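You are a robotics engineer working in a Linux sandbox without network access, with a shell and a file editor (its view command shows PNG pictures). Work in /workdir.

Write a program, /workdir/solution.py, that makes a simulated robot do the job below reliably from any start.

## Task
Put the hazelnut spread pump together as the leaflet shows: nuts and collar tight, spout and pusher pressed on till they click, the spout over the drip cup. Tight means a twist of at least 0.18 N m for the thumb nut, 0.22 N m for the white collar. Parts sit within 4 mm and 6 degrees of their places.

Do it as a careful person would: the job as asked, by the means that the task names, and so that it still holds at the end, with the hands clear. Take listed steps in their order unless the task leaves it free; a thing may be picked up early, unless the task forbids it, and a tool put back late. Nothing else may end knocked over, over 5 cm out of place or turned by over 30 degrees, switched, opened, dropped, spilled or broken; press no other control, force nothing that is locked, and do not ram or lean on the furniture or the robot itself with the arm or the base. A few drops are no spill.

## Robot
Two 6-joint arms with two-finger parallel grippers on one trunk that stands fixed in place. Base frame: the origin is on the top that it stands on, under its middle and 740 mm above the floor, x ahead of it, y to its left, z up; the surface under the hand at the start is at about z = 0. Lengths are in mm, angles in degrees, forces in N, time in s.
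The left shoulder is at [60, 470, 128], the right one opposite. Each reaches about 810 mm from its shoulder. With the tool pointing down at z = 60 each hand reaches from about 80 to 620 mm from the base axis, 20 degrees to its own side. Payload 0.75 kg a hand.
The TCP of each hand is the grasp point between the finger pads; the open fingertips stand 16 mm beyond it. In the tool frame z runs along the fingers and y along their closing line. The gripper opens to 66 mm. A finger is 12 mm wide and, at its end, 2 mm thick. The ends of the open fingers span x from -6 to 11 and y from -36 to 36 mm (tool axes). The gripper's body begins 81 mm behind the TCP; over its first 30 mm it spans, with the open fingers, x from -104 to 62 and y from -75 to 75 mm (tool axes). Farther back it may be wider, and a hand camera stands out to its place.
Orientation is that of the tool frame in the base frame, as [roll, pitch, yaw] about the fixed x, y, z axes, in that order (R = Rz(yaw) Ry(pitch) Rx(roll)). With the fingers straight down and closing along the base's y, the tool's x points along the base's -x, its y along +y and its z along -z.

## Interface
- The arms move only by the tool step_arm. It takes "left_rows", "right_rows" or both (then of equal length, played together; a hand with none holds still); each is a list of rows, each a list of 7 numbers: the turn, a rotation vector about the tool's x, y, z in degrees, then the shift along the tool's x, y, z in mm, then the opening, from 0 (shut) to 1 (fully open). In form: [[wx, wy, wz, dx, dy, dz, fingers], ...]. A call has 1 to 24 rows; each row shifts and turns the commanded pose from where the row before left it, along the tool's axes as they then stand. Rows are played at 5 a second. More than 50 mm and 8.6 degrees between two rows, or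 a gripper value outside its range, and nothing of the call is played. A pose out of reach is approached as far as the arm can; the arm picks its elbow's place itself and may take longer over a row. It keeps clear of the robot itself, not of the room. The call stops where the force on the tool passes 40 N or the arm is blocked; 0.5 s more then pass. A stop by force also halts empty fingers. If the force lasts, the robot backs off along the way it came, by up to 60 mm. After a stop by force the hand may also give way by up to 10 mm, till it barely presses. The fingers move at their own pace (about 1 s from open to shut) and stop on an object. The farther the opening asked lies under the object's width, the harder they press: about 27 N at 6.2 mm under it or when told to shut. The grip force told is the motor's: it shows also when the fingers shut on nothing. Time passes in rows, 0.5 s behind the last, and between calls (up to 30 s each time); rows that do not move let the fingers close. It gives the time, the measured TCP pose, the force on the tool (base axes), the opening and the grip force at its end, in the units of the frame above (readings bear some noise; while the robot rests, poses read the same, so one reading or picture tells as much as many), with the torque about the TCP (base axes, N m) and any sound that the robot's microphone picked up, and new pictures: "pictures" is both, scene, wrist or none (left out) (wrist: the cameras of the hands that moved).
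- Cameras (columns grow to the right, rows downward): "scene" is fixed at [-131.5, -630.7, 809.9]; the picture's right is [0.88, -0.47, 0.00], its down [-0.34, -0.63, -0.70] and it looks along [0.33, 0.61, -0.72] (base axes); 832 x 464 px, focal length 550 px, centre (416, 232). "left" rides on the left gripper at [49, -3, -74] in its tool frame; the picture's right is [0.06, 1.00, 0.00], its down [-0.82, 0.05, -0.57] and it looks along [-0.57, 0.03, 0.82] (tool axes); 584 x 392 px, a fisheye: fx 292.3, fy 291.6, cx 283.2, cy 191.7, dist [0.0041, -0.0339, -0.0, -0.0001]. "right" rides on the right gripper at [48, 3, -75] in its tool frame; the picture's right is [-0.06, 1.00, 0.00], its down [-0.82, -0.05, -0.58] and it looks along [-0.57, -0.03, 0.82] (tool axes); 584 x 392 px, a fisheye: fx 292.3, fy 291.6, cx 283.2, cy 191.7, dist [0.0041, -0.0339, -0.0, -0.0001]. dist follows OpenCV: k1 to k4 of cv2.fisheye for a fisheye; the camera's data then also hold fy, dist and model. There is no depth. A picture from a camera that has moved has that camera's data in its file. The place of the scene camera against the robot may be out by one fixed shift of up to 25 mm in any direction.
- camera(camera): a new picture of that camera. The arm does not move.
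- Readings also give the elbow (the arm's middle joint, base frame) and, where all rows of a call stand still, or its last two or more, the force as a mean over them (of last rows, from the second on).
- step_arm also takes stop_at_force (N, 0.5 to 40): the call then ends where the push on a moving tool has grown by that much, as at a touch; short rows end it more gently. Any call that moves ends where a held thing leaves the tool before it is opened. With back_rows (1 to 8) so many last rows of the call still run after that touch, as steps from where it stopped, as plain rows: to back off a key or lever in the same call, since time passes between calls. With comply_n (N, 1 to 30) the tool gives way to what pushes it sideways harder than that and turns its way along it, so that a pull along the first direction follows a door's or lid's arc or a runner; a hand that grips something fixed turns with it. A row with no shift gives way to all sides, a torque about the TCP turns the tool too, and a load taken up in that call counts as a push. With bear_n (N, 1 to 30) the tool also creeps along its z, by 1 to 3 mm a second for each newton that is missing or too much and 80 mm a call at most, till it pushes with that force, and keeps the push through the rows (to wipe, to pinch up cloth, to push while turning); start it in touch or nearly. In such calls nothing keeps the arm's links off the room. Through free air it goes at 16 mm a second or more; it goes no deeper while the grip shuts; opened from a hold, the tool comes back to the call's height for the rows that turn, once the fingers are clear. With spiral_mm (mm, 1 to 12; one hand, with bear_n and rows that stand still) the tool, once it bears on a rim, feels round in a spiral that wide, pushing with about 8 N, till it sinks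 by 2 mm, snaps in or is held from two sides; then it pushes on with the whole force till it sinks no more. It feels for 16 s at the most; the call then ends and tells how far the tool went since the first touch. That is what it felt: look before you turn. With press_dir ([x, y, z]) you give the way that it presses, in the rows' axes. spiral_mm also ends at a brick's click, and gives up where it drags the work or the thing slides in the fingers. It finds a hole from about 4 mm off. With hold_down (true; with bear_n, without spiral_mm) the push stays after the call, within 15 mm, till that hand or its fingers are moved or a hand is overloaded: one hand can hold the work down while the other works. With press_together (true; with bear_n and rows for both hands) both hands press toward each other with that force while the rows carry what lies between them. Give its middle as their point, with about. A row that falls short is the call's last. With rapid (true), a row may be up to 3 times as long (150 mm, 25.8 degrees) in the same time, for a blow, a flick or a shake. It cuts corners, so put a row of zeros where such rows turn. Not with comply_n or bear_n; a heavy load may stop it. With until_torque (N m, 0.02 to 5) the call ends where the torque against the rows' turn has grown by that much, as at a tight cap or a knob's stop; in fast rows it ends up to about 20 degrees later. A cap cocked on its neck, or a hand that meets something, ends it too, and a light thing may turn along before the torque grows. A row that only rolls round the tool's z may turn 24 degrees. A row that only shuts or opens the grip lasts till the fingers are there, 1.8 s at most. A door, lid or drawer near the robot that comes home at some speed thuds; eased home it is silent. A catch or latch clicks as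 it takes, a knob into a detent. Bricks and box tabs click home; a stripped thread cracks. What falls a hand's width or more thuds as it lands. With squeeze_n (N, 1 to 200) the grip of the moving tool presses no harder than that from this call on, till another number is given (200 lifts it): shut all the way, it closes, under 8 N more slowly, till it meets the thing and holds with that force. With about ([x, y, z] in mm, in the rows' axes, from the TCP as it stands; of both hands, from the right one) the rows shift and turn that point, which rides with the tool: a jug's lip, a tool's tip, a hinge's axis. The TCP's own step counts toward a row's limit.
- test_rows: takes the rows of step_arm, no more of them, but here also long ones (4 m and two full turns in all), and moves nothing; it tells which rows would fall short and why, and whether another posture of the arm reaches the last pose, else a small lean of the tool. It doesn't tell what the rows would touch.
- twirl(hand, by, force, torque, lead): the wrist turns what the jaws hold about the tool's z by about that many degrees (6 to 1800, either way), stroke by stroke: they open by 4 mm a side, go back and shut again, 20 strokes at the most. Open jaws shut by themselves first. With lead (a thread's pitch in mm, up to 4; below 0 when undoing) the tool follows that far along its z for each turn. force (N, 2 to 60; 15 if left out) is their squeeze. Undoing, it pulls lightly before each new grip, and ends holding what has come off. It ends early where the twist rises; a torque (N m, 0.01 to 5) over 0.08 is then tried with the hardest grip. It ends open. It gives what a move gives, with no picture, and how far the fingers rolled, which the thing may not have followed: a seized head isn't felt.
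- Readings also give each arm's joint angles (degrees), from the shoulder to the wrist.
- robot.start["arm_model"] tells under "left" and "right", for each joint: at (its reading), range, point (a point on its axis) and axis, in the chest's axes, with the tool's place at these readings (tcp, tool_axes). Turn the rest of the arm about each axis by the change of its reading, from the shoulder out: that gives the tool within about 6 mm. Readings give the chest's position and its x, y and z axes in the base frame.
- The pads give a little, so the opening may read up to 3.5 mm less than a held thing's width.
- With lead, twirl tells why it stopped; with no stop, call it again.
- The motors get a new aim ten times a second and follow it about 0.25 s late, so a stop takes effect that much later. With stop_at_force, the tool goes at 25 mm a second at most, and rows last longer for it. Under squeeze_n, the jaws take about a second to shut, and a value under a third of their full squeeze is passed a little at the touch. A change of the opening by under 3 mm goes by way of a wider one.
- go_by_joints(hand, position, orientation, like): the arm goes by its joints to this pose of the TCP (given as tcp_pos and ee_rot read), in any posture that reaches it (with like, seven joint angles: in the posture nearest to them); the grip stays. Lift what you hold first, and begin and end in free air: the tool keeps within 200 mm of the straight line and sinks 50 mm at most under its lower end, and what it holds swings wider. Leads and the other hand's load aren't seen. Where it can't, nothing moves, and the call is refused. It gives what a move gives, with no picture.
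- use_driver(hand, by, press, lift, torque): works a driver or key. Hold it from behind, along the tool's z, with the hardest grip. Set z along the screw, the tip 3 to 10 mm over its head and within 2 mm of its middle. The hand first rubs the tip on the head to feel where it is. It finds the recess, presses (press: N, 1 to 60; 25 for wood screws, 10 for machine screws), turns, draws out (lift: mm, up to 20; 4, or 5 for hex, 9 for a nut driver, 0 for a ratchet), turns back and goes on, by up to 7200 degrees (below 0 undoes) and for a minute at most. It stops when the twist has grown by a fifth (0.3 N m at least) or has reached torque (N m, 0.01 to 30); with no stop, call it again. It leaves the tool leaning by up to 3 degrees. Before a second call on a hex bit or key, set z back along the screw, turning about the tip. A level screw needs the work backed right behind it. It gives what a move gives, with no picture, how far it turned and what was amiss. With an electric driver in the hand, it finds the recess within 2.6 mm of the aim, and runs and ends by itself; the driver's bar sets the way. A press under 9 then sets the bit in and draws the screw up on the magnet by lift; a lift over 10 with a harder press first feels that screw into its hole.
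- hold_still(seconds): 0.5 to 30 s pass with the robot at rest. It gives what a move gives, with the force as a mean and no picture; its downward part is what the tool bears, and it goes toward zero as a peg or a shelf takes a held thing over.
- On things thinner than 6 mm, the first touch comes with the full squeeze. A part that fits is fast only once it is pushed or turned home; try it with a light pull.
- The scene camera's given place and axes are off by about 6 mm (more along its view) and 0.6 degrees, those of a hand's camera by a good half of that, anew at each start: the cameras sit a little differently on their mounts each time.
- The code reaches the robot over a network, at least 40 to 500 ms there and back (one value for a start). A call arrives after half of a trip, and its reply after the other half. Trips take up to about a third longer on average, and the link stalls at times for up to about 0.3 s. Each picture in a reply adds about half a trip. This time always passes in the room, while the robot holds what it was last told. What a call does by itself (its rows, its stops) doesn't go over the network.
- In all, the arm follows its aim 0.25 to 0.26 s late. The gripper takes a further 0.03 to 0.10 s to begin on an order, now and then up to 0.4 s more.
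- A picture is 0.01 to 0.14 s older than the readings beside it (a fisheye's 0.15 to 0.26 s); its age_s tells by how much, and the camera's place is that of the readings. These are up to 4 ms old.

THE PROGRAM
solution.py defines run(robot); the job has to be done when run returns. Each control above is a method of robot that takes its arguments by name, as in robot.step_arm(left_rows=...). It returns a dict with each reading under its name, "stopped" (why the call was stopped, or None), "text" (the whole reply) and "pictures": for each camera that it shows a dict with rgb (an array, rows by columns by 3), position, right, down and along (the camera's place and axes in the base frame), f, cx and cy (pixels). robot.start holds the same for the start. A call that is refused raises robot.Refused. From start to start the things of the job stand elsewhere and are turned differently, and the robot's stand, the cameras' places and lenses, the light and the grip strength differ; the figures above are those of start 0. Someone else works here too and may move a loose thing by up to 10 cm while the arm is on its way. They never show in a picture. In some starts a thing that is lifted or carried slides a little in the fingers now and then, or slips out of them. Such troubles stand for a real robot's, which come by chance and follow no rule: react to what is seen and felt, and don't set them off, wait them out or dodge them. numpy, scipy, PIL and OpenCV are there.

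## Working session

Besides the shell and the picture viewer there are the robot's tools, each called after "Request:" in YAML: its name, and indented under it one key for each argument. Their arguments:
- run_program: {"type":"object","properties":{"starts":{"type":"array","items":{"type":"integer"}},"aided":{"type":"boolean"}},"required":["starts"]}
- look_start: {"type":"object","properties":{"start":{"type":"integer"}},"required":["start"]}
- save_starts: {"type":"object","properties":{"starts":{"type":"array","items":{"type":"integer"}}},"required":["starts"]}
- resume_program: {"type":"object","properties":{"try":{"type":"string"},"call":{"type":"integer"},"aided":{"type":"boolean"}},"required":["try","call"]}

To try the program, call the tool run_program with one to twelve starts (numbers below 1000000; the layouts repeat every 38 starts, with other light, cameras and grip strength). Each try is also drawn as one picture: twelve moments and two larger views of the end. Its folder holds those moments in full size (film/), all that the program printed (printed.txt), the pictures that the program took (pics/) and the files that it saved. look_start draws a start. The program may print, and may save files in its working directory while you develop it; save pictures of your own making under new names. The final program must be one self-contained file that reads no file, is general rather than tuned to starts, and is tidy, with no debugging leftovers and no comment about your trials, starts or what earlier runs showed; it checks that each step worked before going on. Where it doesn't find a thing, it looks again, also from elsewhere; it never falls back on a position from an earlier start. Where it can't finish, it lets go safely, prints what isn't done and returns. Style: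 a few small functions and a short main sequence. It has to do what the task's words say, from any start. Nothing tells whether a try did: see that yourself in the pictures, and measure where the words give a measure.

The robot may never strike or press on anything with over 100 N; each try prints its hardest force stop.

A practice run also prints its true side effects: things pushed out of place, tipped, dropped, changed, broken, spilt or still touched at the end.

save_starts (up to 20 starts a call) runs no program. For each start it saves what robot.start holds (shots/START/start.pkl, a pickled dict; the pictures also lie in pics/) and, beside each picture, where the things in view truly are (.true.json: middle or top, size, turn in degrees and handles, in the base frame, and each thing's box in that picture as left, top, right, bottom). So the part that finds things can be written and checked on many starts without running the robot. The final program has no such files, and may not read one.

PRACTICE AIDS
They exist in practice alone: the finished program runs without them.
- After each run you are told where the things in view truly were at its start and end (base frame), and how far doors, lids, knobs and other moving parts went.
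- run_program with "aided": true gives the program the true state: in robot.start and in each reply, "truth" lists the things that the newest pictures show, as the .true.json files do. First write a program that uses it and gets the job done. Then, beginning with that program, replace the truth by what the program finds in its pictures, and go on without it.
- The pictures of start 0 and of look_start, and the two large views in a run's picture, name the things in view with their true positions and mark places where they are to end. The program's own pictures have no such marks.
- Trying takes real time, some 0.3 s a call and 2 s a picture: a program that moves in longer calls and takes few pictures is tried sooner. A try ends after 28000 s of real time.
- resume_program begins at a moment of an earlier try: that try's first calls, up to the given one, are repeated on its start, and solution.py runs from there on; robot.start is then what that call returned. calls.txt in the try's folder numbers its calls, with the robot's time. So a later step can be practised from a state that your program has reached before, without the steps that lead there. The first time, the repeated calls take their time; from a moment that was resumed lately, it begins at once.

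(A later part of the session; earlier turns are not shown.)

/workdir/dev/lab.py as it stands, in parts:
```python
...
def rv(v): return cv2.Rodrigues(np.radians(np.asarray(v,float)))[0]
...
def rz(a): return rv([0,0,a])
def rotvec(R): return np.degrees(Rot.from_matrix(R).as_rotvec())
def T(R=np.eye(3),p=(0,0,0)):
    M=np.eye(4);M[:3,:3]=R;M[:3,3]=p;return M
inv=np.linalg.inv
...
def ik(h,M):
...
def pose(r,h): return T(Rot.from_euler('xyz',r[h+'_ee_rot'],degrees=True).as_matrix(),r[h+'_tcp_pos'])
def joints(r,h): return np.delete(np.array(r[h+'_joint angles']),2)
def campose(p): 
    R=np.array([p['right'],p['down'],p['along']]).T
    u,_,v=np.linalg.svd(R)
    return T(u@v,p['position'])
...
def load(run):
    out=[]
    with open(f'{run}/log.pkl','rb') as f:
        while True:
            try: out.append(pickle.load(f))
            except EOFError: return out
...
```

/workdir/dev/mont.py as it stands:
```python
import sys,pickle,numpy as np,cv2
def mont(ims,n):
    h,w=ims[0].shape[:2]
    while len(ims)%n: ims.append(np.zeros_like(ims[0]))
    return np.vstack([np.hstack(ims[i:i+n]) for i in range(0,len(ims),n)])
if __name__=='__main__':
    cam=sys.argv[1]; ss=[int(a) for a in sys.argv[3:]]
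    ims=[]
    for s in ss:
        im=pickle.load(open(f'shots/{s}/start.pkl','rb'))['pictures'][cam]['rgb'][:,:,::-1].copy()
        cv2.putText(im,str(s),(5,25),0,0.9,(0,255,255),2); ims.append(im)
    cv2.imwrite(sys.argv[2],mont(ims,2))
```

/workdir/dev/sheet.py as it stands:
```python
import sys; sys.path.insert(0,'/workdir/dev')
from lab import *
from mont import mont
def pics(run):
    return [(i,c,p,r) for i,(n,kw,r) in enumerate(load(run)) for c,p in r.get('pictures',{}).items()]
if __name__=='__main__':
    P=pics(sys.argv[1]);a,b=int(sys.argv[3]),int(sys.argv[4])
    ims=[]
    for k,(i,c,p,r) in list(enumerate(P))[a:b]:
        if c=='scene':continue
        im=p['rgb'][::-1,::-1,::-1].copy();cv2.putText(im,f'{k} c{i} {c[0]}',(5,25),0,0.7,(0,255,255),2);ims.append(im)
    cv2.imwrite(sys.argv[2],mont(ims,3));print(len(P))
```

View /workdir/pics/a.png

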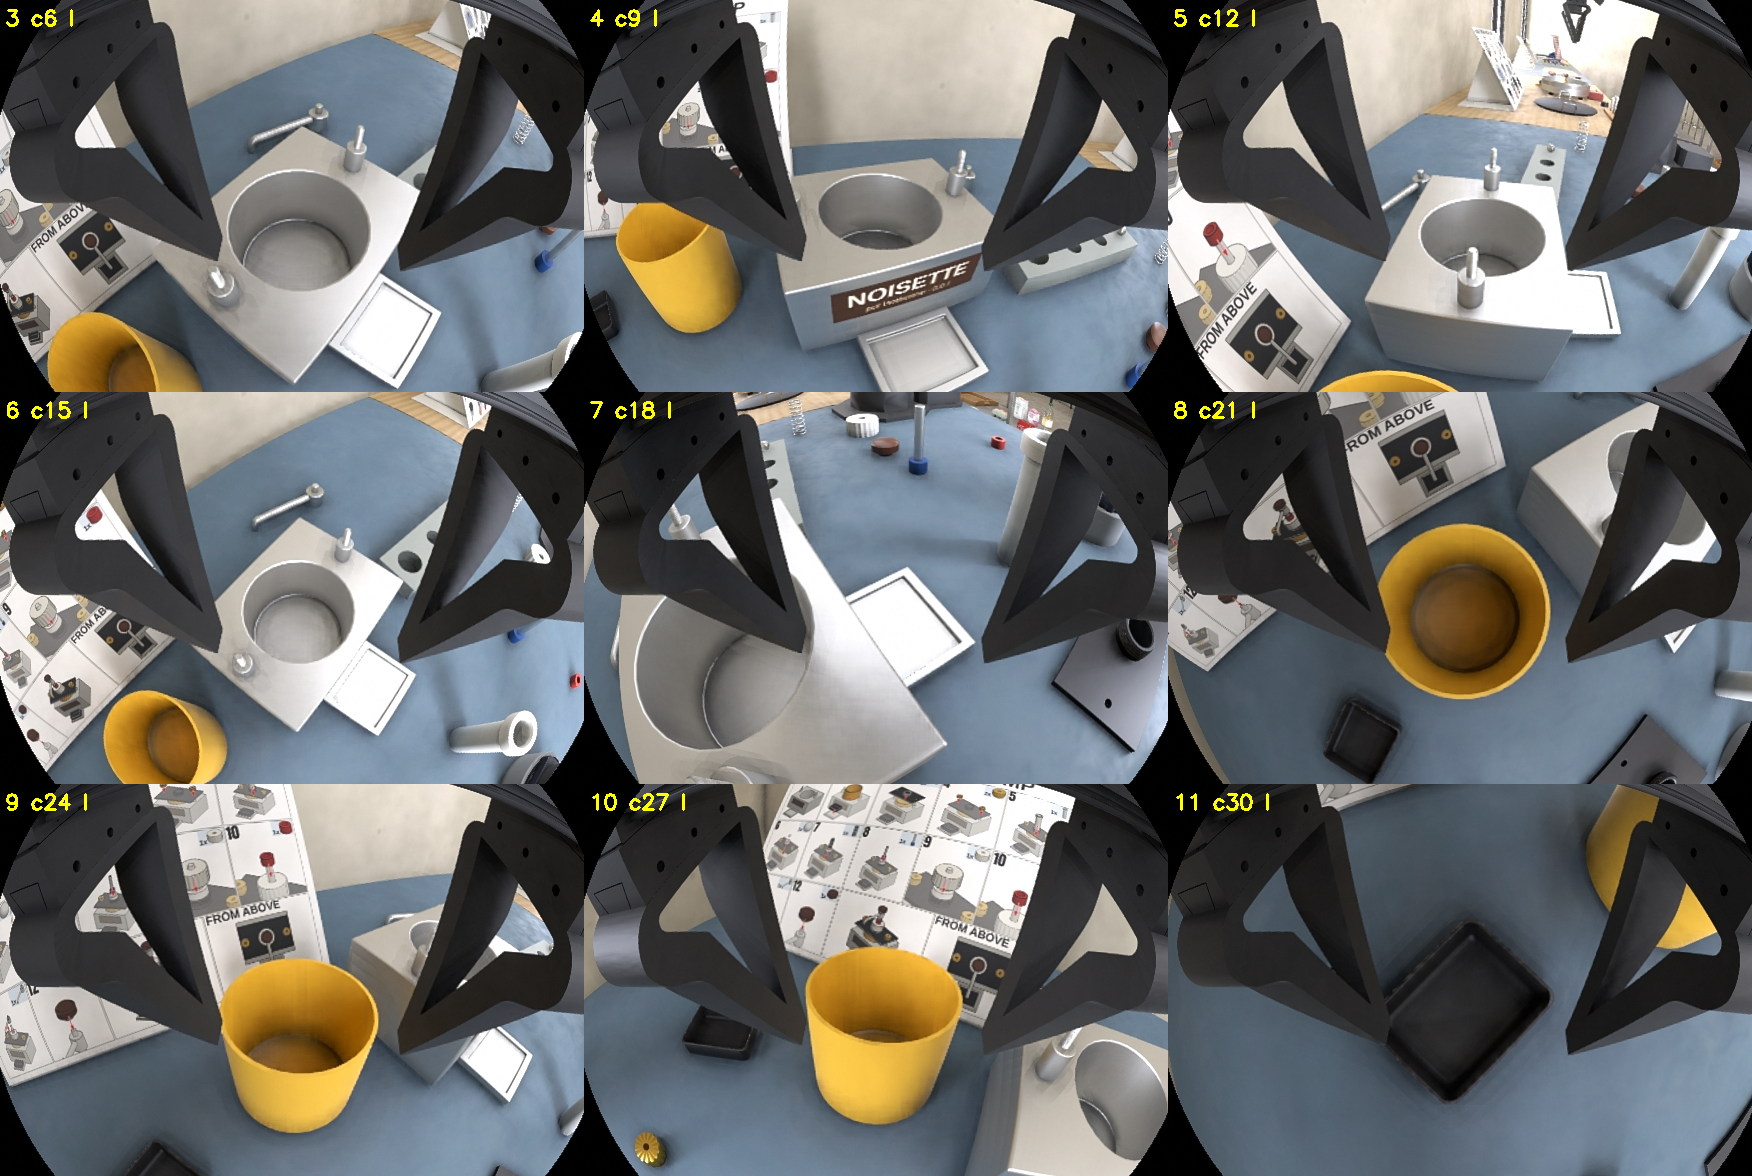

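View /workdir/pics/b.png

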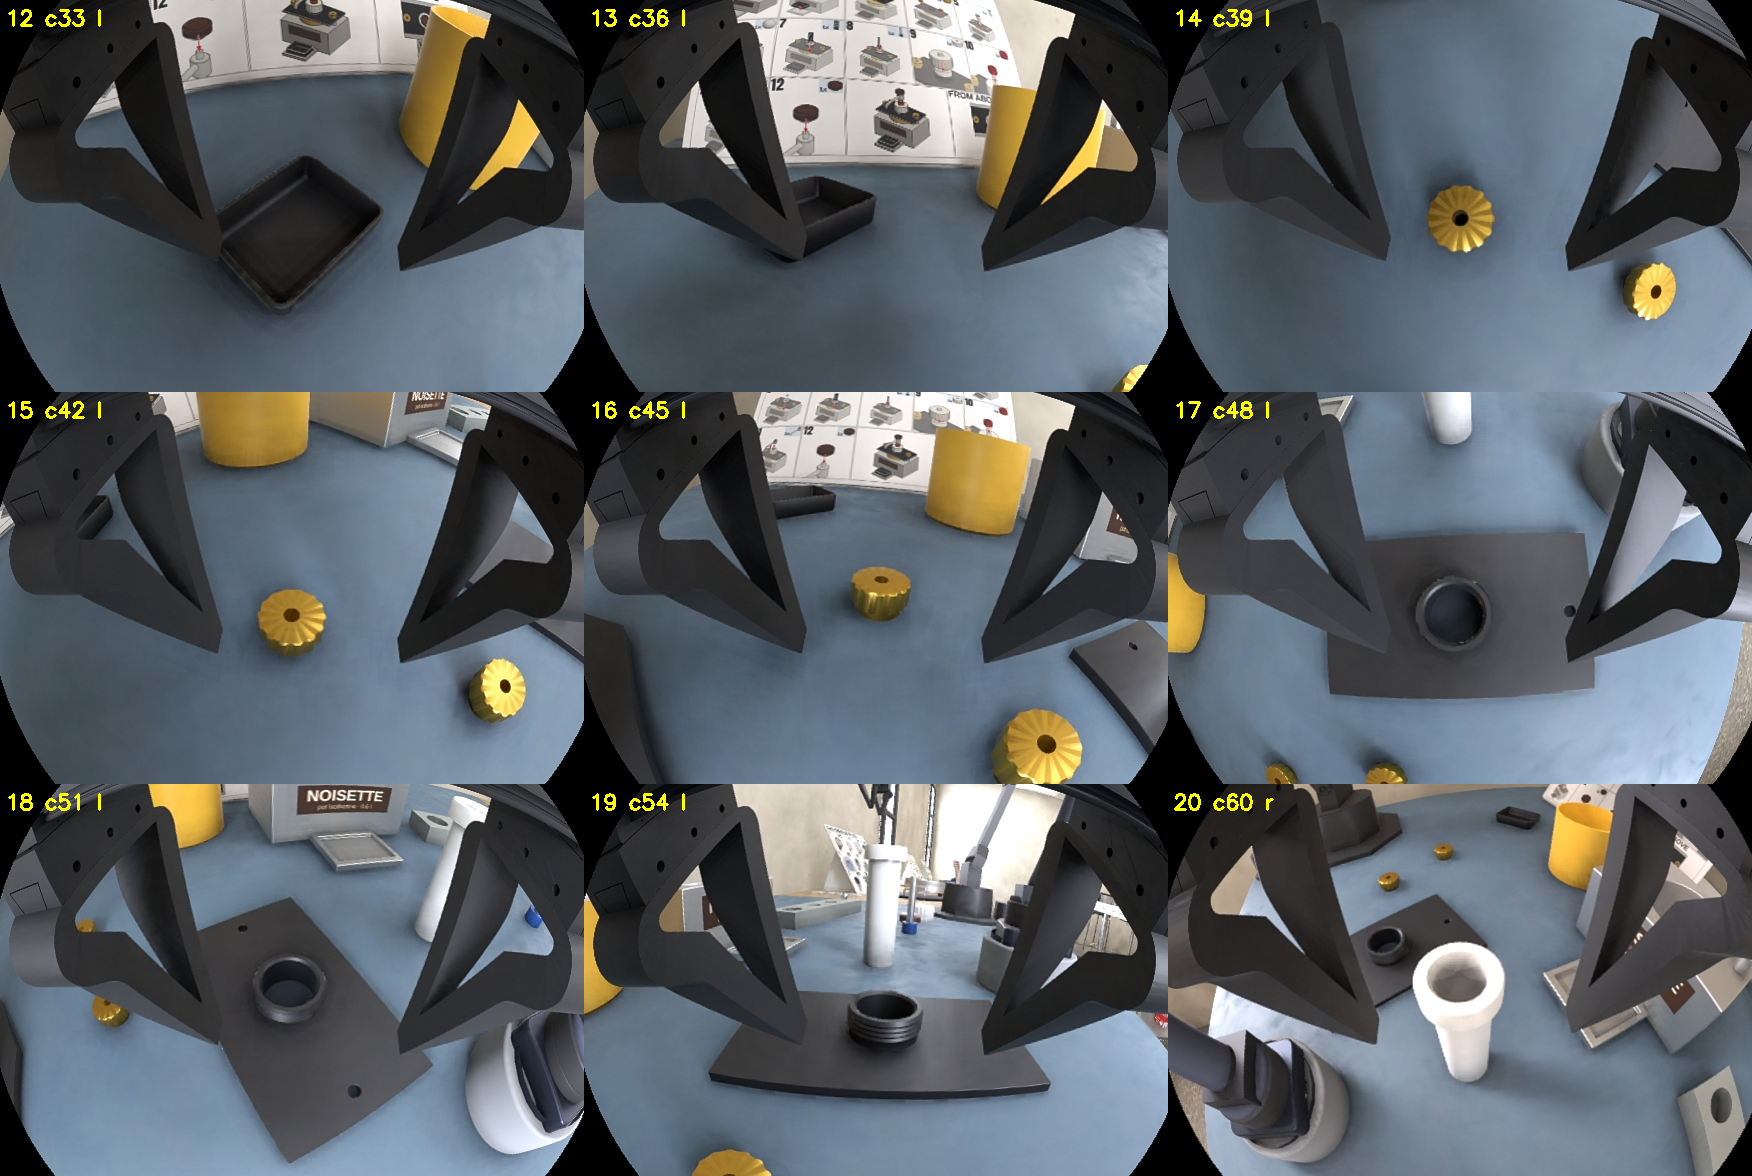

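View /workdir/pics/c.png

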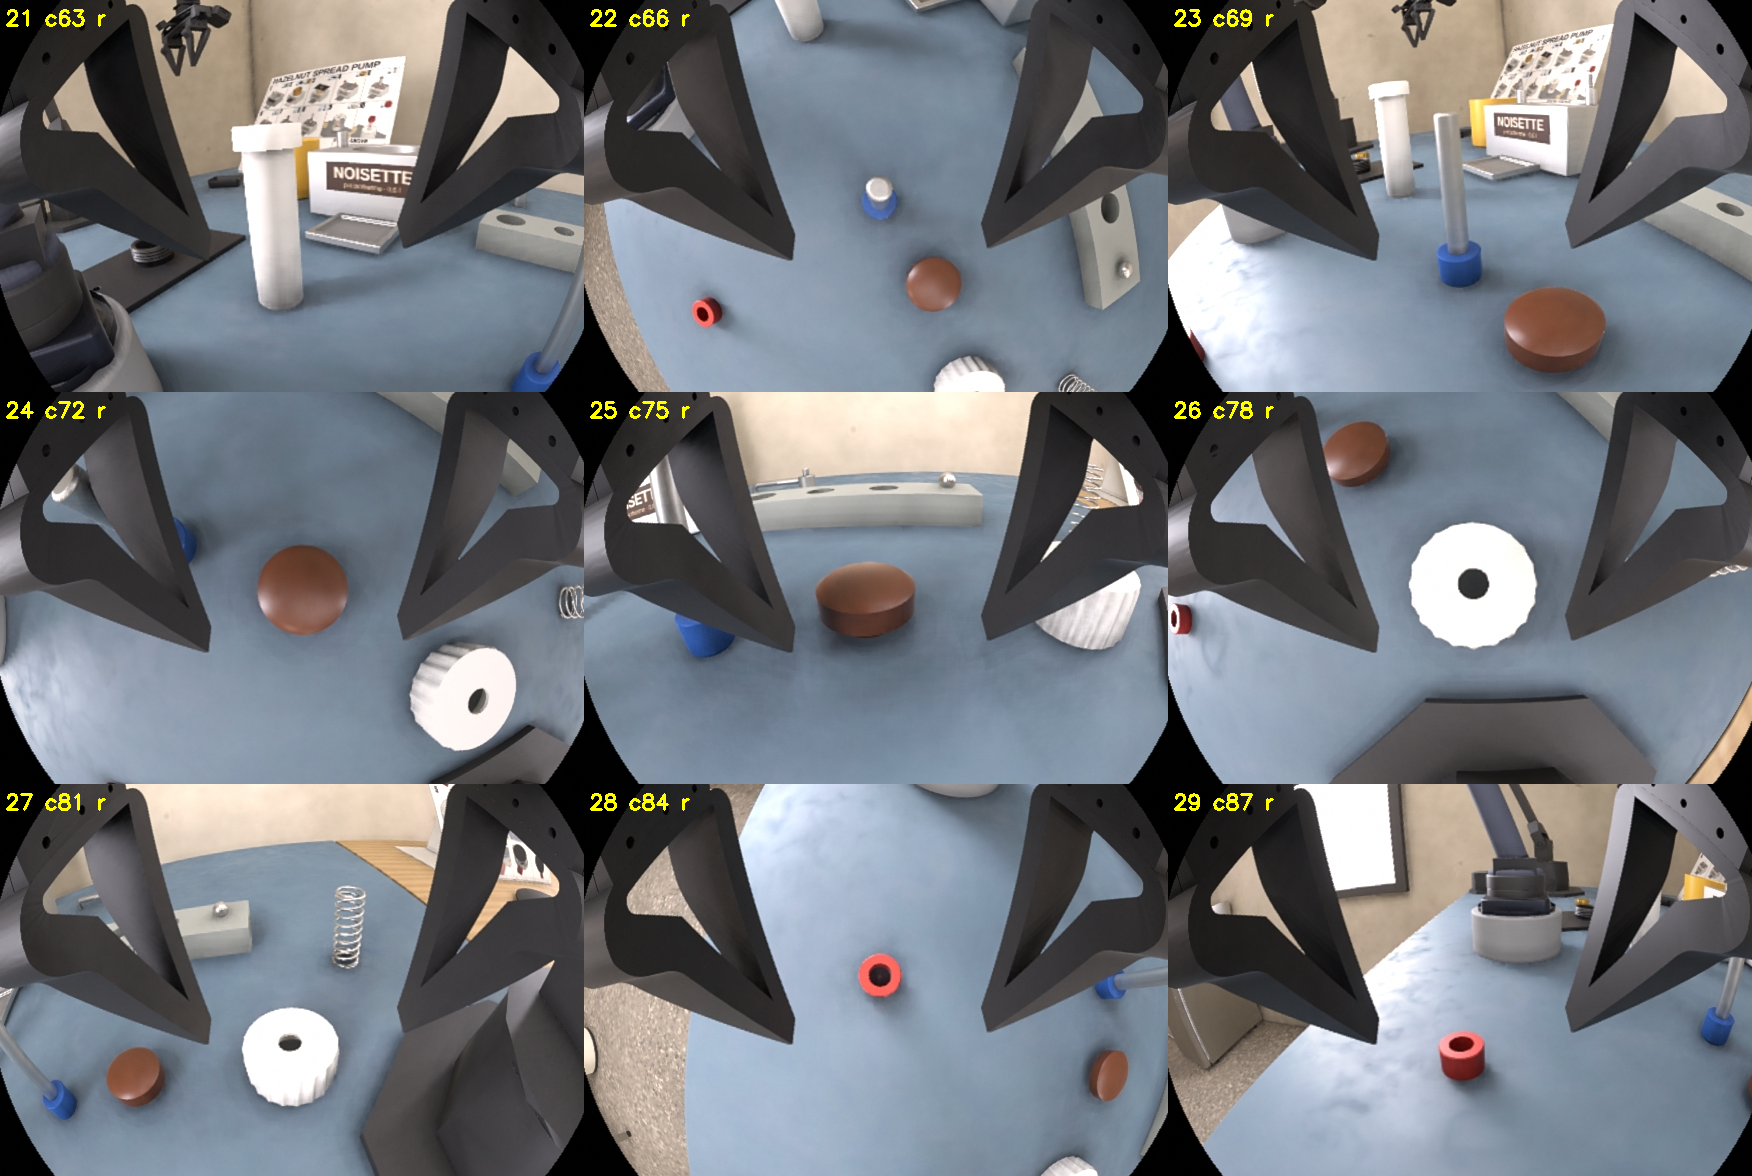

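View /workdir/pics/d.png

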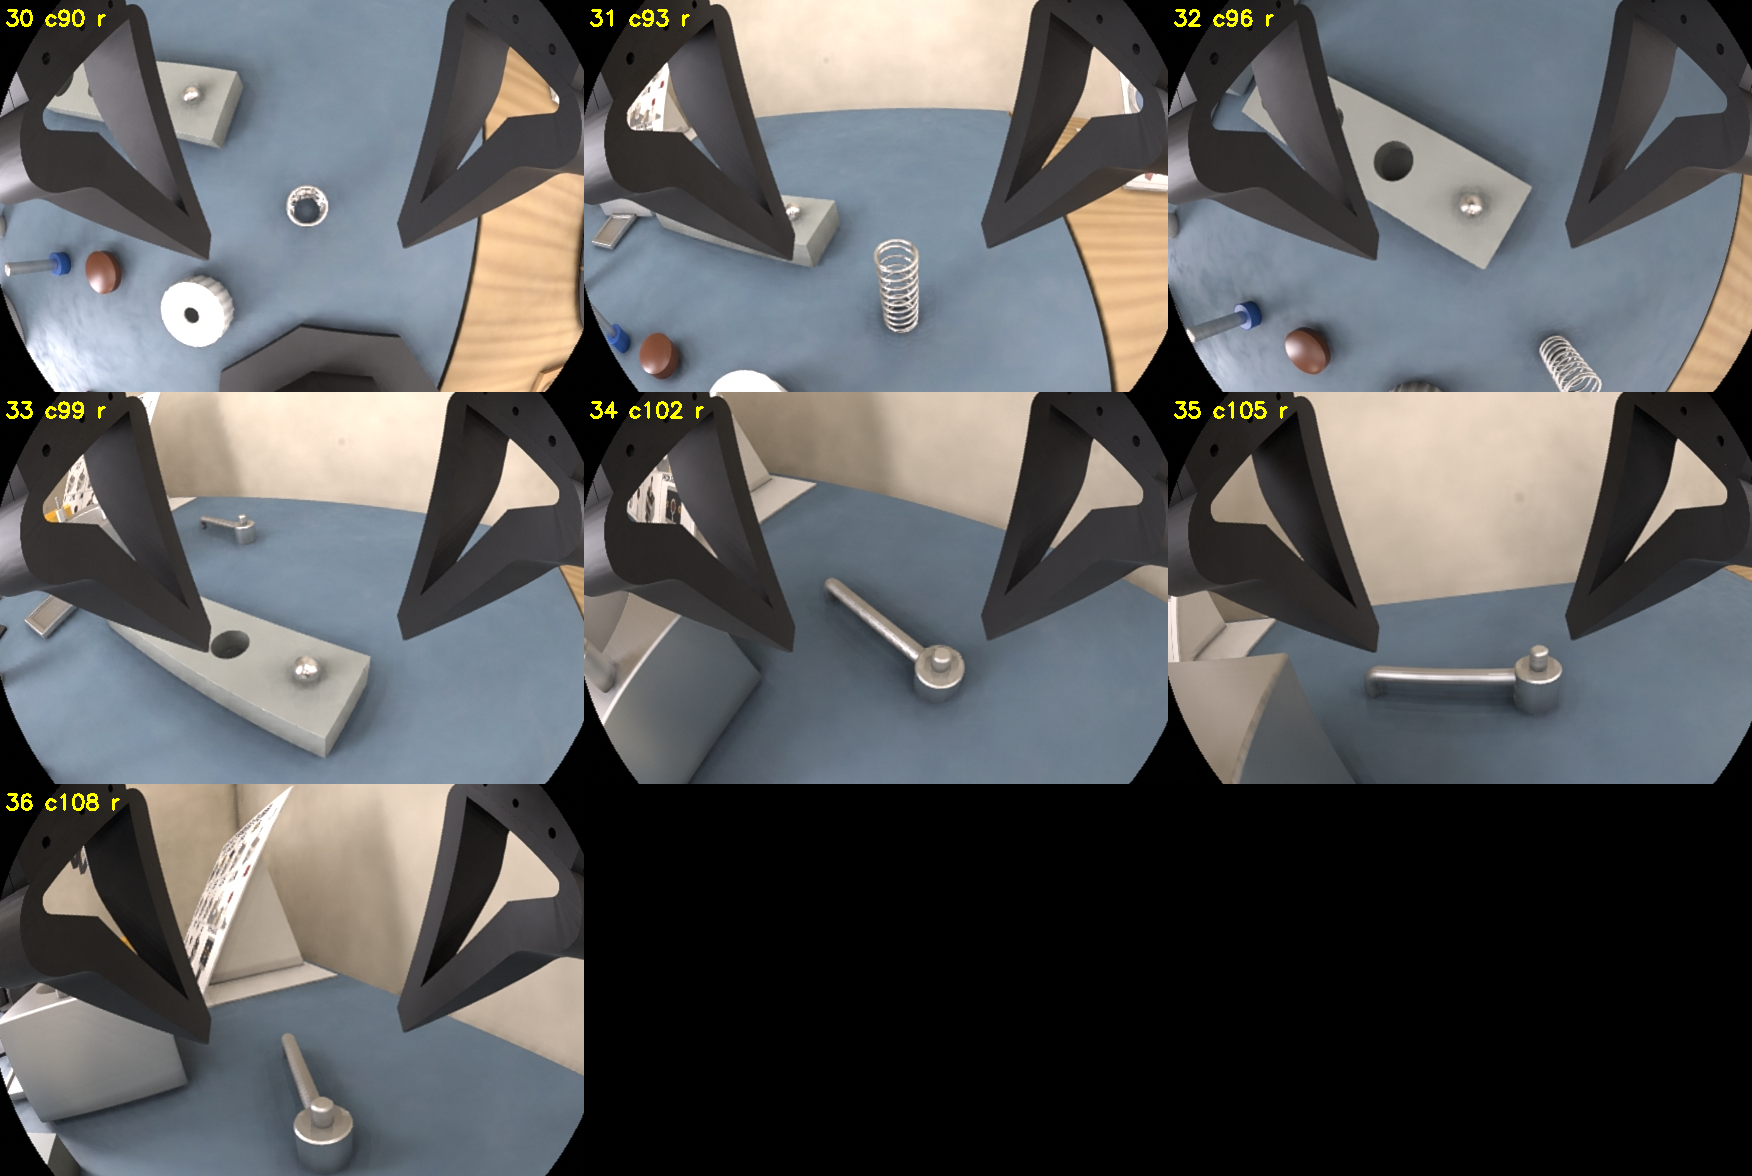

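```bash
cd /workdir; cat > dev/boxfit.py <<'E'
import sys; sys.path.insert(0,'/workdir/dev')
from lab import *
from sheet import pics
from scipy.optimize import least_squares
np.set_printoptions(precision=1,suppress=True,linewidth=200)
def project(p,C,X):
    x=(X-C[:3,3])@C[:3,:3];r=np.hypot(x[:,0],x[:,1])+1e-9;t=np.arctan2(r,x[:,2]);k=p['dist']
    td=t*(1+k[0]*t**2+k[1]*t**4+k[2]*t**6+k[3]*t**8)
    return np.c_[p['f']*td*x[:,0]/r+p['cx'],p['fy']*td*x[:,1]/r+p['cy']],t
a=np.linspace(0,2*np.pi,40,endpoint=False)
def cyl(*L): return np.vstack([np.c_[r*np.cos(a),r*np.sin(a),0*a+z] for r,z0,z1 in L for z in (z0,z1)])
def box(x,y,z0,z1): return np.array([(i*x/2,j*y/2,z) for i in np.linspace(-1,1,5) for j in (-1,1) for z in (z0,z1)])
S={'valve ball':cyl(*[(8*np.cos(t),35+8*np.sin(t),35-8*np.sin(t)) for t in np.linspace(0,1.57,6)]),'red portion ring':cyl((12,0,16)),'thumb nut':cyl((14,0,16)),'white collar':cyl((28,0,28)),'brown pusher':cyl((20,4,17),(2,0,21)),
'blue piston':cyl((12.5,0,14),(5,14,92)),'white barrel':cyl((16,0,110),(21,110,122)),'return spring':cyl((12,0,70)),'yellow liner':cyl((48,0,93)),'draining block':box(240,60,0,28),'drip cup':box(70,55,0,18),'pump cover':np.vstack([box(176,104,0,6),cyl((21,6,24))])}
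def fit(p,truth,verbose=False):
    C0=campose(p);items=[]
    for t in truth:
        if t['name'] in S and 'box' in t and t['tilt']==0:
            X=S[t['name']]@rz(t['yaw']).T+(*t['centre'][:2],0)
            if project(p,C0,X)[1].max()<1.2: items.append((t['name'],X,np.array(t['box'],float)))
    def res(x):
        C=C0@T(rv(x[:3]),x[3:]);o=[]
        for n,X,b in items:
            u=project(p,C,X)[0];o.append(np.r_[u.min(0),u.max(0)]-b)
        return np.r_[np.concatenate(o),x[3:]*.02]
    if len(items)<3: return None
    x=least_squares(res,np.zeros(6),loss='soft_l1',f_scale=3).x
    x=least_squares(res,x,loss='cauchy',f_scale=1.).x
    r=res(x)
    if verbose:
        for i,(n,X,b) in enumerate(items): print('   ',n,b,r[4*i:4*i+4])
    return C0@T(rv(x[:3]),x[3:]),len(items),np.median(abs(r))
if __name__=='__main__':
    for k,(i,c,p,r) in enumerate(pics(sys.argv[1])):
        if c=='scene':continue
        tr=r['truth']
        if k in (3,22): print(tr[:2])
        o=fit(p,tr,k in (6,22))
        if o is None: continue
        C,n,m=o;M=pose(r,c);Mt=C@inv(campose(p))@M;D=inv(M)@Mt
        print(k,c,joints(r,c),'n',n,round(m,2),'tool rot',rotvec(D[:3,:3]),'dp',D[:3,3],'world dp',Mt[:3,3]-M[:3,3],'dq',ik(c,Mt)-ik(c,M) if ik(c,Mt) is not None else None)
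E
python3 dev/boxfit.py runs/005_start0
```

```text
[{'name': 'pump housing', 'centre': [352.0, 30.0, 64.0], 'size': [176.0, 206.0, 127.0], 'yaw': -84.0, 'tilt': 0, 'foot_top_z': [0.0, 127.0]}, {'name': 'yellow liner', 'centre': [389.0, 216.0, 47.0], 'size': [98.0, 96.0, 93.0], 'yaw': 101.0, 'tilt': 0, 'foot_top_z': [0.0, 93.0]}]
[{'name': 'pump housing', 'centre': [352.0, 30.0, 64.0], 'size': [176.0, 206.0, 127.0], 'yaw': -84.0, 'tilt': 0, 'foot_top_z': [0.0, 127.0]}, {'name': 'yellow liner', 'centre': [389.0, 216.0, 47.0], 'size': [98.0, 96.0, 93.0], 'yaw': 101.0, 'tilt': 0, 'foot_top_z': [0.0, 93.0]}]
```

```bash
cd /workdir; ls runs/005_start0/pics | head -8; python3 - <<'E'
import sys,json; sys.path.insert(0,'/workdir/dev')
from boxfit import *
for s in range(40):
    r=pickle.load(open(f'shots/{s}/start.pkl','rb'))
    for c in SIDE:
        p=r['pictures'][c];tr=json.load(open(f'shots/{s}/pics/000_{c}.true.json'))['things']
        o=fit(p,tr,s==0)
        if o is None: continue
        C,n,m=o;M=pose(r,c);Mt=C@inv(campose(p))@M;D=inv(M)@Mt
        print(s,c[0],'n',n,round(m,1),'rot',rotvec(D[:3,:3]),'dp',D[:3,3],'dq',ik(c,Mt)-ik(c,M))
E
```

```text
000_left.json
000_left.png
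000_right.json
000_right.png
000_scene.json
000_scene.png
007_left.json
007_left.png
    yellow liner [296.  87. 398. 206.] [ 0.3 -0.1 -0.4  0.5]
    valve ball [-5. 79.  5. 95.] [ 0.3  6.2 -2.6 -0.3]
    drip cup [420.  79. 481. 145.] [ 1.4  4.  -0.2 -2.3]
    thumb nut [427. -14. 462.  19.] [ 6.9  3.8 -0.3 -4.9]
    thumb nut [393. -87. 435. -55.] [ 8.5 -0.1 -4.2 -9.8]
    draining block [-18.  18. 111. 136.] [ 11.9  42.4 -14.1 -25.8]
0 l n 6 2.3 rot [ 3.2 -3.8 -2.2] dp [18.2  0.4 -1.2] dq [ 2.6 -5.8  7.5 -1.2 -6.6  4.8]
    yellow liner [509.  82. 584. 181.] [-0.4  5.7 -0.  -0.8]
    valve ball [117.  89. 133. 105.] [ 0.1  1.4 -2.2 -0.2]
    return spring [25. 43. 76. 83.] [ 0.1  5.6 -5.2  0.2]
    blue piston [ 200. -110.  256.  -60.] [  8.3  -0.1  -9.  -10.2]
    drip cup [553.  66. 590. 124.] [13.  13.   0.6  0.4]
    white collar [ 56. -63. 135.  12.] [  9.5  14.5 -21.3 -17.4]
    brown pusher [144. -73. 197. -30.] [ 3.4  0.2 -9.7 -9.8]
    draining block [ 98.  54. 326. 127.] [ 5.8 -0.3  0.1 -5.3]
0 r n 8 2.2 rot [ 0.4 -1.4  2.2] dp [12.7 -0.2  9.2] dq [ 2.  -2.4  5.2 -1.3 -3.3  4.1]
1 l n 11 2.3 rot [-1.4 -6.5 -0. ] dp [ 8.7 -5.2  8.9] dq [ 4.4 -2.5  5.3 -6.  -5.4  4.1]
1 r n 9 1.9 rot [ -1.1 -10.8  -2.1] dp [37.1  1.5 15.8] dq [  8.5  -9.5  16.3  -8.5 -13.4   6.7]
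2 l n 11 3.4 rot [ 1.1 -0.   2.8] dp [-1.6 16.5  5. ] dq [ -1.5 -10.1  19.7   0.7 -10.4  -4.1]
2 r n 10 0.9 rot [-2.6 -0.6 -2.1] dp [-2.4  5.3  7.7] dq [-0.4 -0.8  2.5  1.3 -4.  -2.4]
3 l n 9 2.1 rot [-2.3 -3.9  5.2] dp [ 3.  13.9  0.6] dq [ 1.2 -4.8  8.1 -4.7 -3.9 -5.3]
3 r n 11 1.6 rot [-2.1  2.3 -2.1] dp [ 7.2 -2.6 -2.7] dq [-1.1 -1.2  1.   3.1  0.2 -2.6]
4 l n 10 1.5 rot [ 1.2 -0.7  1.5] dp [11.1  5.9  2.1] dq [ 0.6 -3.9  6.2  0.2 -3.7 -0.9]
4 r n 8 1.6 rot [-1.5  1.1 -0.5] dp [ 8.6 -4.6  1. ] dq [-0.4 -2.2  3.   1.8 -1.3 -0.7]
5 l n 10 1.5 rot [-0.8  0.  -1.3] dp [13.2  9.6 -4. ] dq [ 0.8 -6.3 10.6 -0.4 -3.7  1.9]
5 r n 11 0.7 rot [-0.5 -0.6 -1.7] dp [ 4.1  2.8 -7.4] dq [ 1.  -0.1 -1.4 -0.1  0.7 -0.8]
6 l n 11 2.3 rot [2.7 0.4 1.1] dp [15.   1.3  8.7] dq [ 0.5 -4.2  7.6  2.1 -5.2 -0.2]
6 r n 9 1.0 rot [-1.9  1.1  0.4] dp [ 0.4 -4.1  3.9] dq [-1.3 -1.5  2.9  2.1 -2.2 -0.7]
7 l n 5 1.0 rot [ 0.1 -3.6  0.8] dp [ 8.9  7.2 18.6] dq [-2.  -4.9  7.7  0.3 -6.4 -2.8]
7 r n 11 0.7 rot [-1.3 -0.7  2. ] dp [0.2 6.4 3.6] dq [ 0.6 -0.5  1.3  0.6 -2.2  2.8]
8 l n 9 1.2 rot [ 0.7  2.7 -2.6] dp [-8.4  0.2 -5.8] dq [-2.   2.4 -4.5  2.6  3.3  1.1]
8 r n 12 1.7 rot [-2.5 -0.5  1.5] dp [ 3.3 -2.  11.4] dq [-0.5 -2.5  5.5  1.3 -5.2  1.1]
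9 l n 9 4.4 rot [ 1.8 -1.3  1.3] dp [ 7.6 -2.8 -2.6] dq [ 0.9 -2.5  3.6  0.  -3.2 -0.3]
9 r n 8 1.4 rot [-1.8 -4.2 -2.1] dp [14.1  2.4  9.1] dq [ 3.  -4.2  7.1 -2.1 -6.9  0.9]
10 l n 10 1.6 rot [ 0.6 -4.   3.2] dp [ 9.2 -2.7  9.1] dq [ 2.5 -3.7  6.1 -2.  -5.9 -0.9]
10 r n 9 1.1 rot [-0.7  2.2 -1. ] dp [ 3.1 -7.3 -0.3] dq [-1.2 -1.2  1.8  2.2  0.3 -1.8]
11 l n 10 1.7 rot [ 1.5  3.2 -0.3] dp [8.1 2.6 4.8] dq [-0.7 -2.5  5.3  3.6 -2.6  0.6]
11 r n 9 1.1 rot [ 0.9 -2.9  3.5] dp [4.6 1.9 8.7] dq [ 2.1 -1.6  3.6 -2.5 -3.5  5.6]
12 l n 9 2.7 rot [-0.3 -3.  -0.6] dp [8.6 7.2 5.6] dq [ 1.5 -4.2  7.5 -2.6 -4.8  1.7]
12 r n 8 0.6 rot [0.4 0.7 2.5] dp [-1.4 -1.7  5.1] dq [-0.4  0.5  0.4  0.2 -0.1  2.1]
13 l n 8 2.4 rot [ 3.7 -0.9  1.3] dp [14.8  4.7  4.9] dq [  0.5  -9.5  17.3   1.4 -11.4  -0.5]
13 r n 9 1.0 rot [ 3.1 -1.9 -2.5] dp [-8.2 -6.2  4.3] dq [ 0.3  0.6  0.3 -3.6  0.2 -3.3]
14 l n 10 2.1 rot [ 2.4 -0.9 -3.1] dp [12.6  0.4 10. ] dq [ 1.  -3.9  7.4  0.8 -6.   4.1]
14 r n 11 1.0 rot [ 0.6 -5.6  1.1] dp [18.9  6.5  9.3] dq [ 4.7 -3.9  7.9 -5.  -6.5  5.2]
15 l n 11 1.5 rot [-2.6 -3.9 -0.9] dp [3.5 1.5 7.1] dq [ 2.5 -1.2  3.1 -4.6 -2.2  2.9]
15 r n 8 0.5 rot [ 1.4 -2.4  0.2] dp [5.4 2.5 1.4] dq [ 1.9 -0.7  1.4 -2.8 -1.   1.5]
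16 l n 9 3.6 rot [ 0.8 -2.9  1.7] dp [13.2  5.8  5.9] dq [ 1.8 -4.8  7.9 -1.7 -5.5 -0.1]
16 r n 9 1.2 rot [ 3.  -1.6 -2.2] dp [12.3  0.3  2.6] dq [ 2.8 -0.8  1.8 -3.2  0.4 -0.2]
17 l n 10 1.1 rot [ 0.6  1.6 -0.9] dp [0.  5.  0.4] dq [-0.9 -2.   3.8  1.8 -1.5  0.7]
17 r n 12 0.7 rot [ 0.9  3.2 -1.4] dp [  1.7 -10.3   2.4] dq [-2.   0.   0.5  1.8  2.3 -2.8]
18 l n 11 1.1 rot [-0.5  2.  -0.9] dp [ 2.  11.   9.5] dq [-1.2 -2.   4.8  1.5 -1.4  0.1]
18 r n 9 0.6 rot [-0.3 -1.7 -1.4] dp [0.5 5.4 1.3] dq [ 1.2 -0.2  0.5 -1.1 -1.7 -0.3]
19 l n 4 0.5 rot [ 6.1  3.1 -0.7] dp [15.4 18.9 35.2] dq [-6.9 -0.3  7.3  5.6 -3.2 -6.5]
19 r n 7 1.0 rot [-0.7 -6.9 -0.4] dp [ 20.9 -12.   25.3] dq [ -1.1  -8.9  14.6  -0.5 -12.6  -1.4]
20 l n 10 2.1 rot [-2.4 -3.9  1.2] dp [9.7 6.9 8.9] dq [ 2.5 -3.7  7.5 -4.6 -4.2  0.5]
20 r n 9 0.4 rot [ 0.2 -1.1  1.1] dp [  6.2 -12.4  -2.4] dq [ 0.  -3.   3.2 -1.  -0.8  0.9]
21 l n 9 3.8 rot [-0.4 -2.2  0.1] dp [11.1  0.3  4.3] dq [ 2.1 -2.4  4.2 -1.9 -2.8  1.8]
21 r n 9 1.6 rot [ 1.7 -2.9  1. ] dp [-8.  -1.4  3.4] dq [ 0.6  0.5  0.  -3.4 -0.9  1. ]
22 l n 9 2.2 rot [-0.1 -2.9  2.3] dp [ 6.5 -4.6  9.1] dq [ 2.2 -1.6  3.9 -2.3 -4.1 -0.3]
22 r n 10 0.9 rot [-5.1  0.   2.7] dp [10.9 -5.   8.7] dq [-0.9 -5.   8.3  3.2 -7.1  1.8]
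23 l n 7 1.0 rot [-1.4 -7.4 -3.5] dp [21.3 -2.4 -1.5] dq [ 5.2 -6.  10.  -7.2 -6.5  7. ]
23 r n 12 1.2 rot [-1.   0.3 -1.2] dp [ 9.4 -0.9 -0.8] dq [ 0.5 -1.7  1.9  0.9 -0.7 -0.5]
24 l n 12 2.1 rot [2.5 1.3 0.1] dp [13.1  6.6 -2.8] dq [-0.3 -4.7  7.1  2.6 -3.6  0.2]
24 r n 9 0.6 rot [-0.9 -2.  -0.4] dp [7.3 0.5 7.4] dq [ 1.4 -2.3  4.3 -1.  -4.   1. ]
25 l n 8 1.8 rot [-1.5 -5.   0.9] dp [14.7 -5.9 -1.4] dq [ 4.7 -2.2  2.8 -4.9 -2.3  3.4]
25 r n 10 1.0 rot [-1.1 -3.6  1.7] dp [7.3 9.1 2.3] dq [ 2.6 -1.8  3.  -2.2 -4.3  4. ]
26 l n 9 4.1 rot [-1.4 -1.4  3.8] dp [-6.5 10.   0.9] dq [-0.5 -1.1  2.1 -2.  -0.8 -4.8]
26 r n 6 0.7 rot [-2.7  1.9  6.1] dp [ 1.6 -8.8  7.4] dq [-2.9 -1.5  3.2  3.3 -1.9  3.4]
27 l n 11 2.1 rot [ 1.6  1.5 -1.6] dp [ 10.1 -14.8   7.9] dq [ 1.3  0.4  1.   2.2 -1.8  3.5]
27 r n 9 0.7 rot [-2.5 -0.4 -1.3] dp [6.3 2.3 2.2] dq [ 0.3 -2.1  3.4  1.3 -3.4 -0.9]
28 l n 3 1.0 rot [ -7.9 -13.4  -2.8] dp [ 79.7 -49.8  -7.9] dq [ 20.  -20.9  19.7 -12.   -8.8  21.2]
28 r n 8 1.5 rot [ 3.1 -4.8 -1.8] dp [28.   1.  11.2] dq [ 3.6 -8.4 10.4 -3.8 -6.3  1.2]
29 l n 12 1.7 rot [ 1.2 -2.8  3.7] dp [ 1.8 -3.1  6.3] dq [ 1.2 -1.9  3.7 -1.4 -4.6 -2.6]
29 r n 11 2.0 rot [ 0.8 -0.1  2.9] dp [-1.2  5.5  1.3] dq [ 0.4  2.2 -3.3 -0.5  1.8  3.1]
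30 l n 10 1.2 rot [-2.5 -0.3 -1.2] dp [ 1.4  9.2 -2.2] dq [ 0.3 -0.3 -0.1 -1.9  2.1  1.1]
30 r n 9 0.7 rot [ 0.3  2.6 -0.4] dp [ 6.2 -1.4 -5.7] dq [-0.3  1.1 -3.   2.1  3.6  0. ]
31 l n 11 3.1 rot [-0.5 -2.4  3. ] dp [17.5  2.7  1.4] dq [ 2.7 -4.3  7.4 -2.4 -3.8 -0.9]
31 r n 7 1.3 rot [ 1.9 -4.   0.4] dp [ 2.9  4.2 10.5] dq [ 3.  -1.2  3.6 -4.1 -4.   3.3]
32 l n 8 2.4 rot [ 1.4 -4.4 -2.6] dp [25.1  3.7 11.3] dq [ 4.2 -6.3 10.  -2.8 -7.4  6.8]
32 r n 8 0.7 rot [ 1.8 -7.5  0.1] dp [22.2 12.7  4.8] dq [ 6.9 -3.2  5.8 -7.4 -5.2  5.8]
33 l n 6 1.8 rot [ 4.8 -2.8  0.7] dp [12.2 -6.4 17.4] dq [-2.7 -4.9  7.6  5.  -5.3 -2.1]
33 r n 11 0.6 rot [ 1.6 -3.4  0.1] dp [6.6 3.2 6.8] dq [ 4.1 -2.2  3.4 -3.5 -2.9  3.1]
34 l n 10 2.5 rot [-1.1 -1.9  0.2] dp [ 3.8 -3.3  0.1] dq [ 1.6  0.3 -0.5 -2.3  0.2  0.6]
34 r n 9 1.1 rot [-3.6  3.3 -1.2] dp [ 2.3 -2.7  5.5] dq [-2.9 -0.   1.2  4.7  0.1 -3.3]
35 l n 9 1.9 rot [ 0.4 -2.1 -3.8] dp [28.4 -1.4  5.6] dq [ 4.4 -4.4  6.4 -1.5 -3.6  8.2]
35 r n 12 0.8 rot [-1.4  2.5 -2.7] dp [ 3.9 -2.6 -2.4] dq [-1.  -0.9  1.   3.1 -0.  -2.6]
36 l n 11 5.0 rot [ 0.2 -2.9  2.7] dp [12.7  1.   9.7] dq [ 2.3 -3.6  6.9 -2.1 -5.3 -0.6]
36 r n 10 0.7 rot [ 1.7 -0.1 -0.3] dp [ 2.2 -1.2 -4.2] dq [ 0.8  0.7 -1.7 -1.3  2.3  0. ]
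37 l n 9 1.3 rot [ 0.2  1.3 -3.9] dp [ 0.  -0.3  1.3] dq [-0.5  0.5 -0.5  1.3  0.5  3.9]
37 r n 8 0.3 rot [-1.1  1.5  0.6] dp [5.8 4.9 4.8] dq [ 0.2 -0.2  1.2  1.9 -0.9  1.3]
38 l n 6 1.2 rot [ 3.2  2.  -1.5] dp [-7.5  2.2  7.4] dq [-2.7 -0.4  2.   3.5 -2.7 -0.9]
38 r n 8 3.3 rot [ 1.  -3.8  2.6] dp [13.9  0.5  4.3] dq [ 3.1 -3.3  6.  -3.8 -3.9  5.1]
39 l n 11 3.7 rot [-0.3 -6.9  0.4] dp [ 5.2  7.6 14. ] dq [ 2.6 -5.2 10.2 -5.7 -8.9  2.1]
39 r n 10 0.7 rot [-0.2 -3.4 -0.6] dp [10.8  2.8 13.9] dq [ 2.9 -3.1  6.7 -2.6 -5.8  1.9]
```

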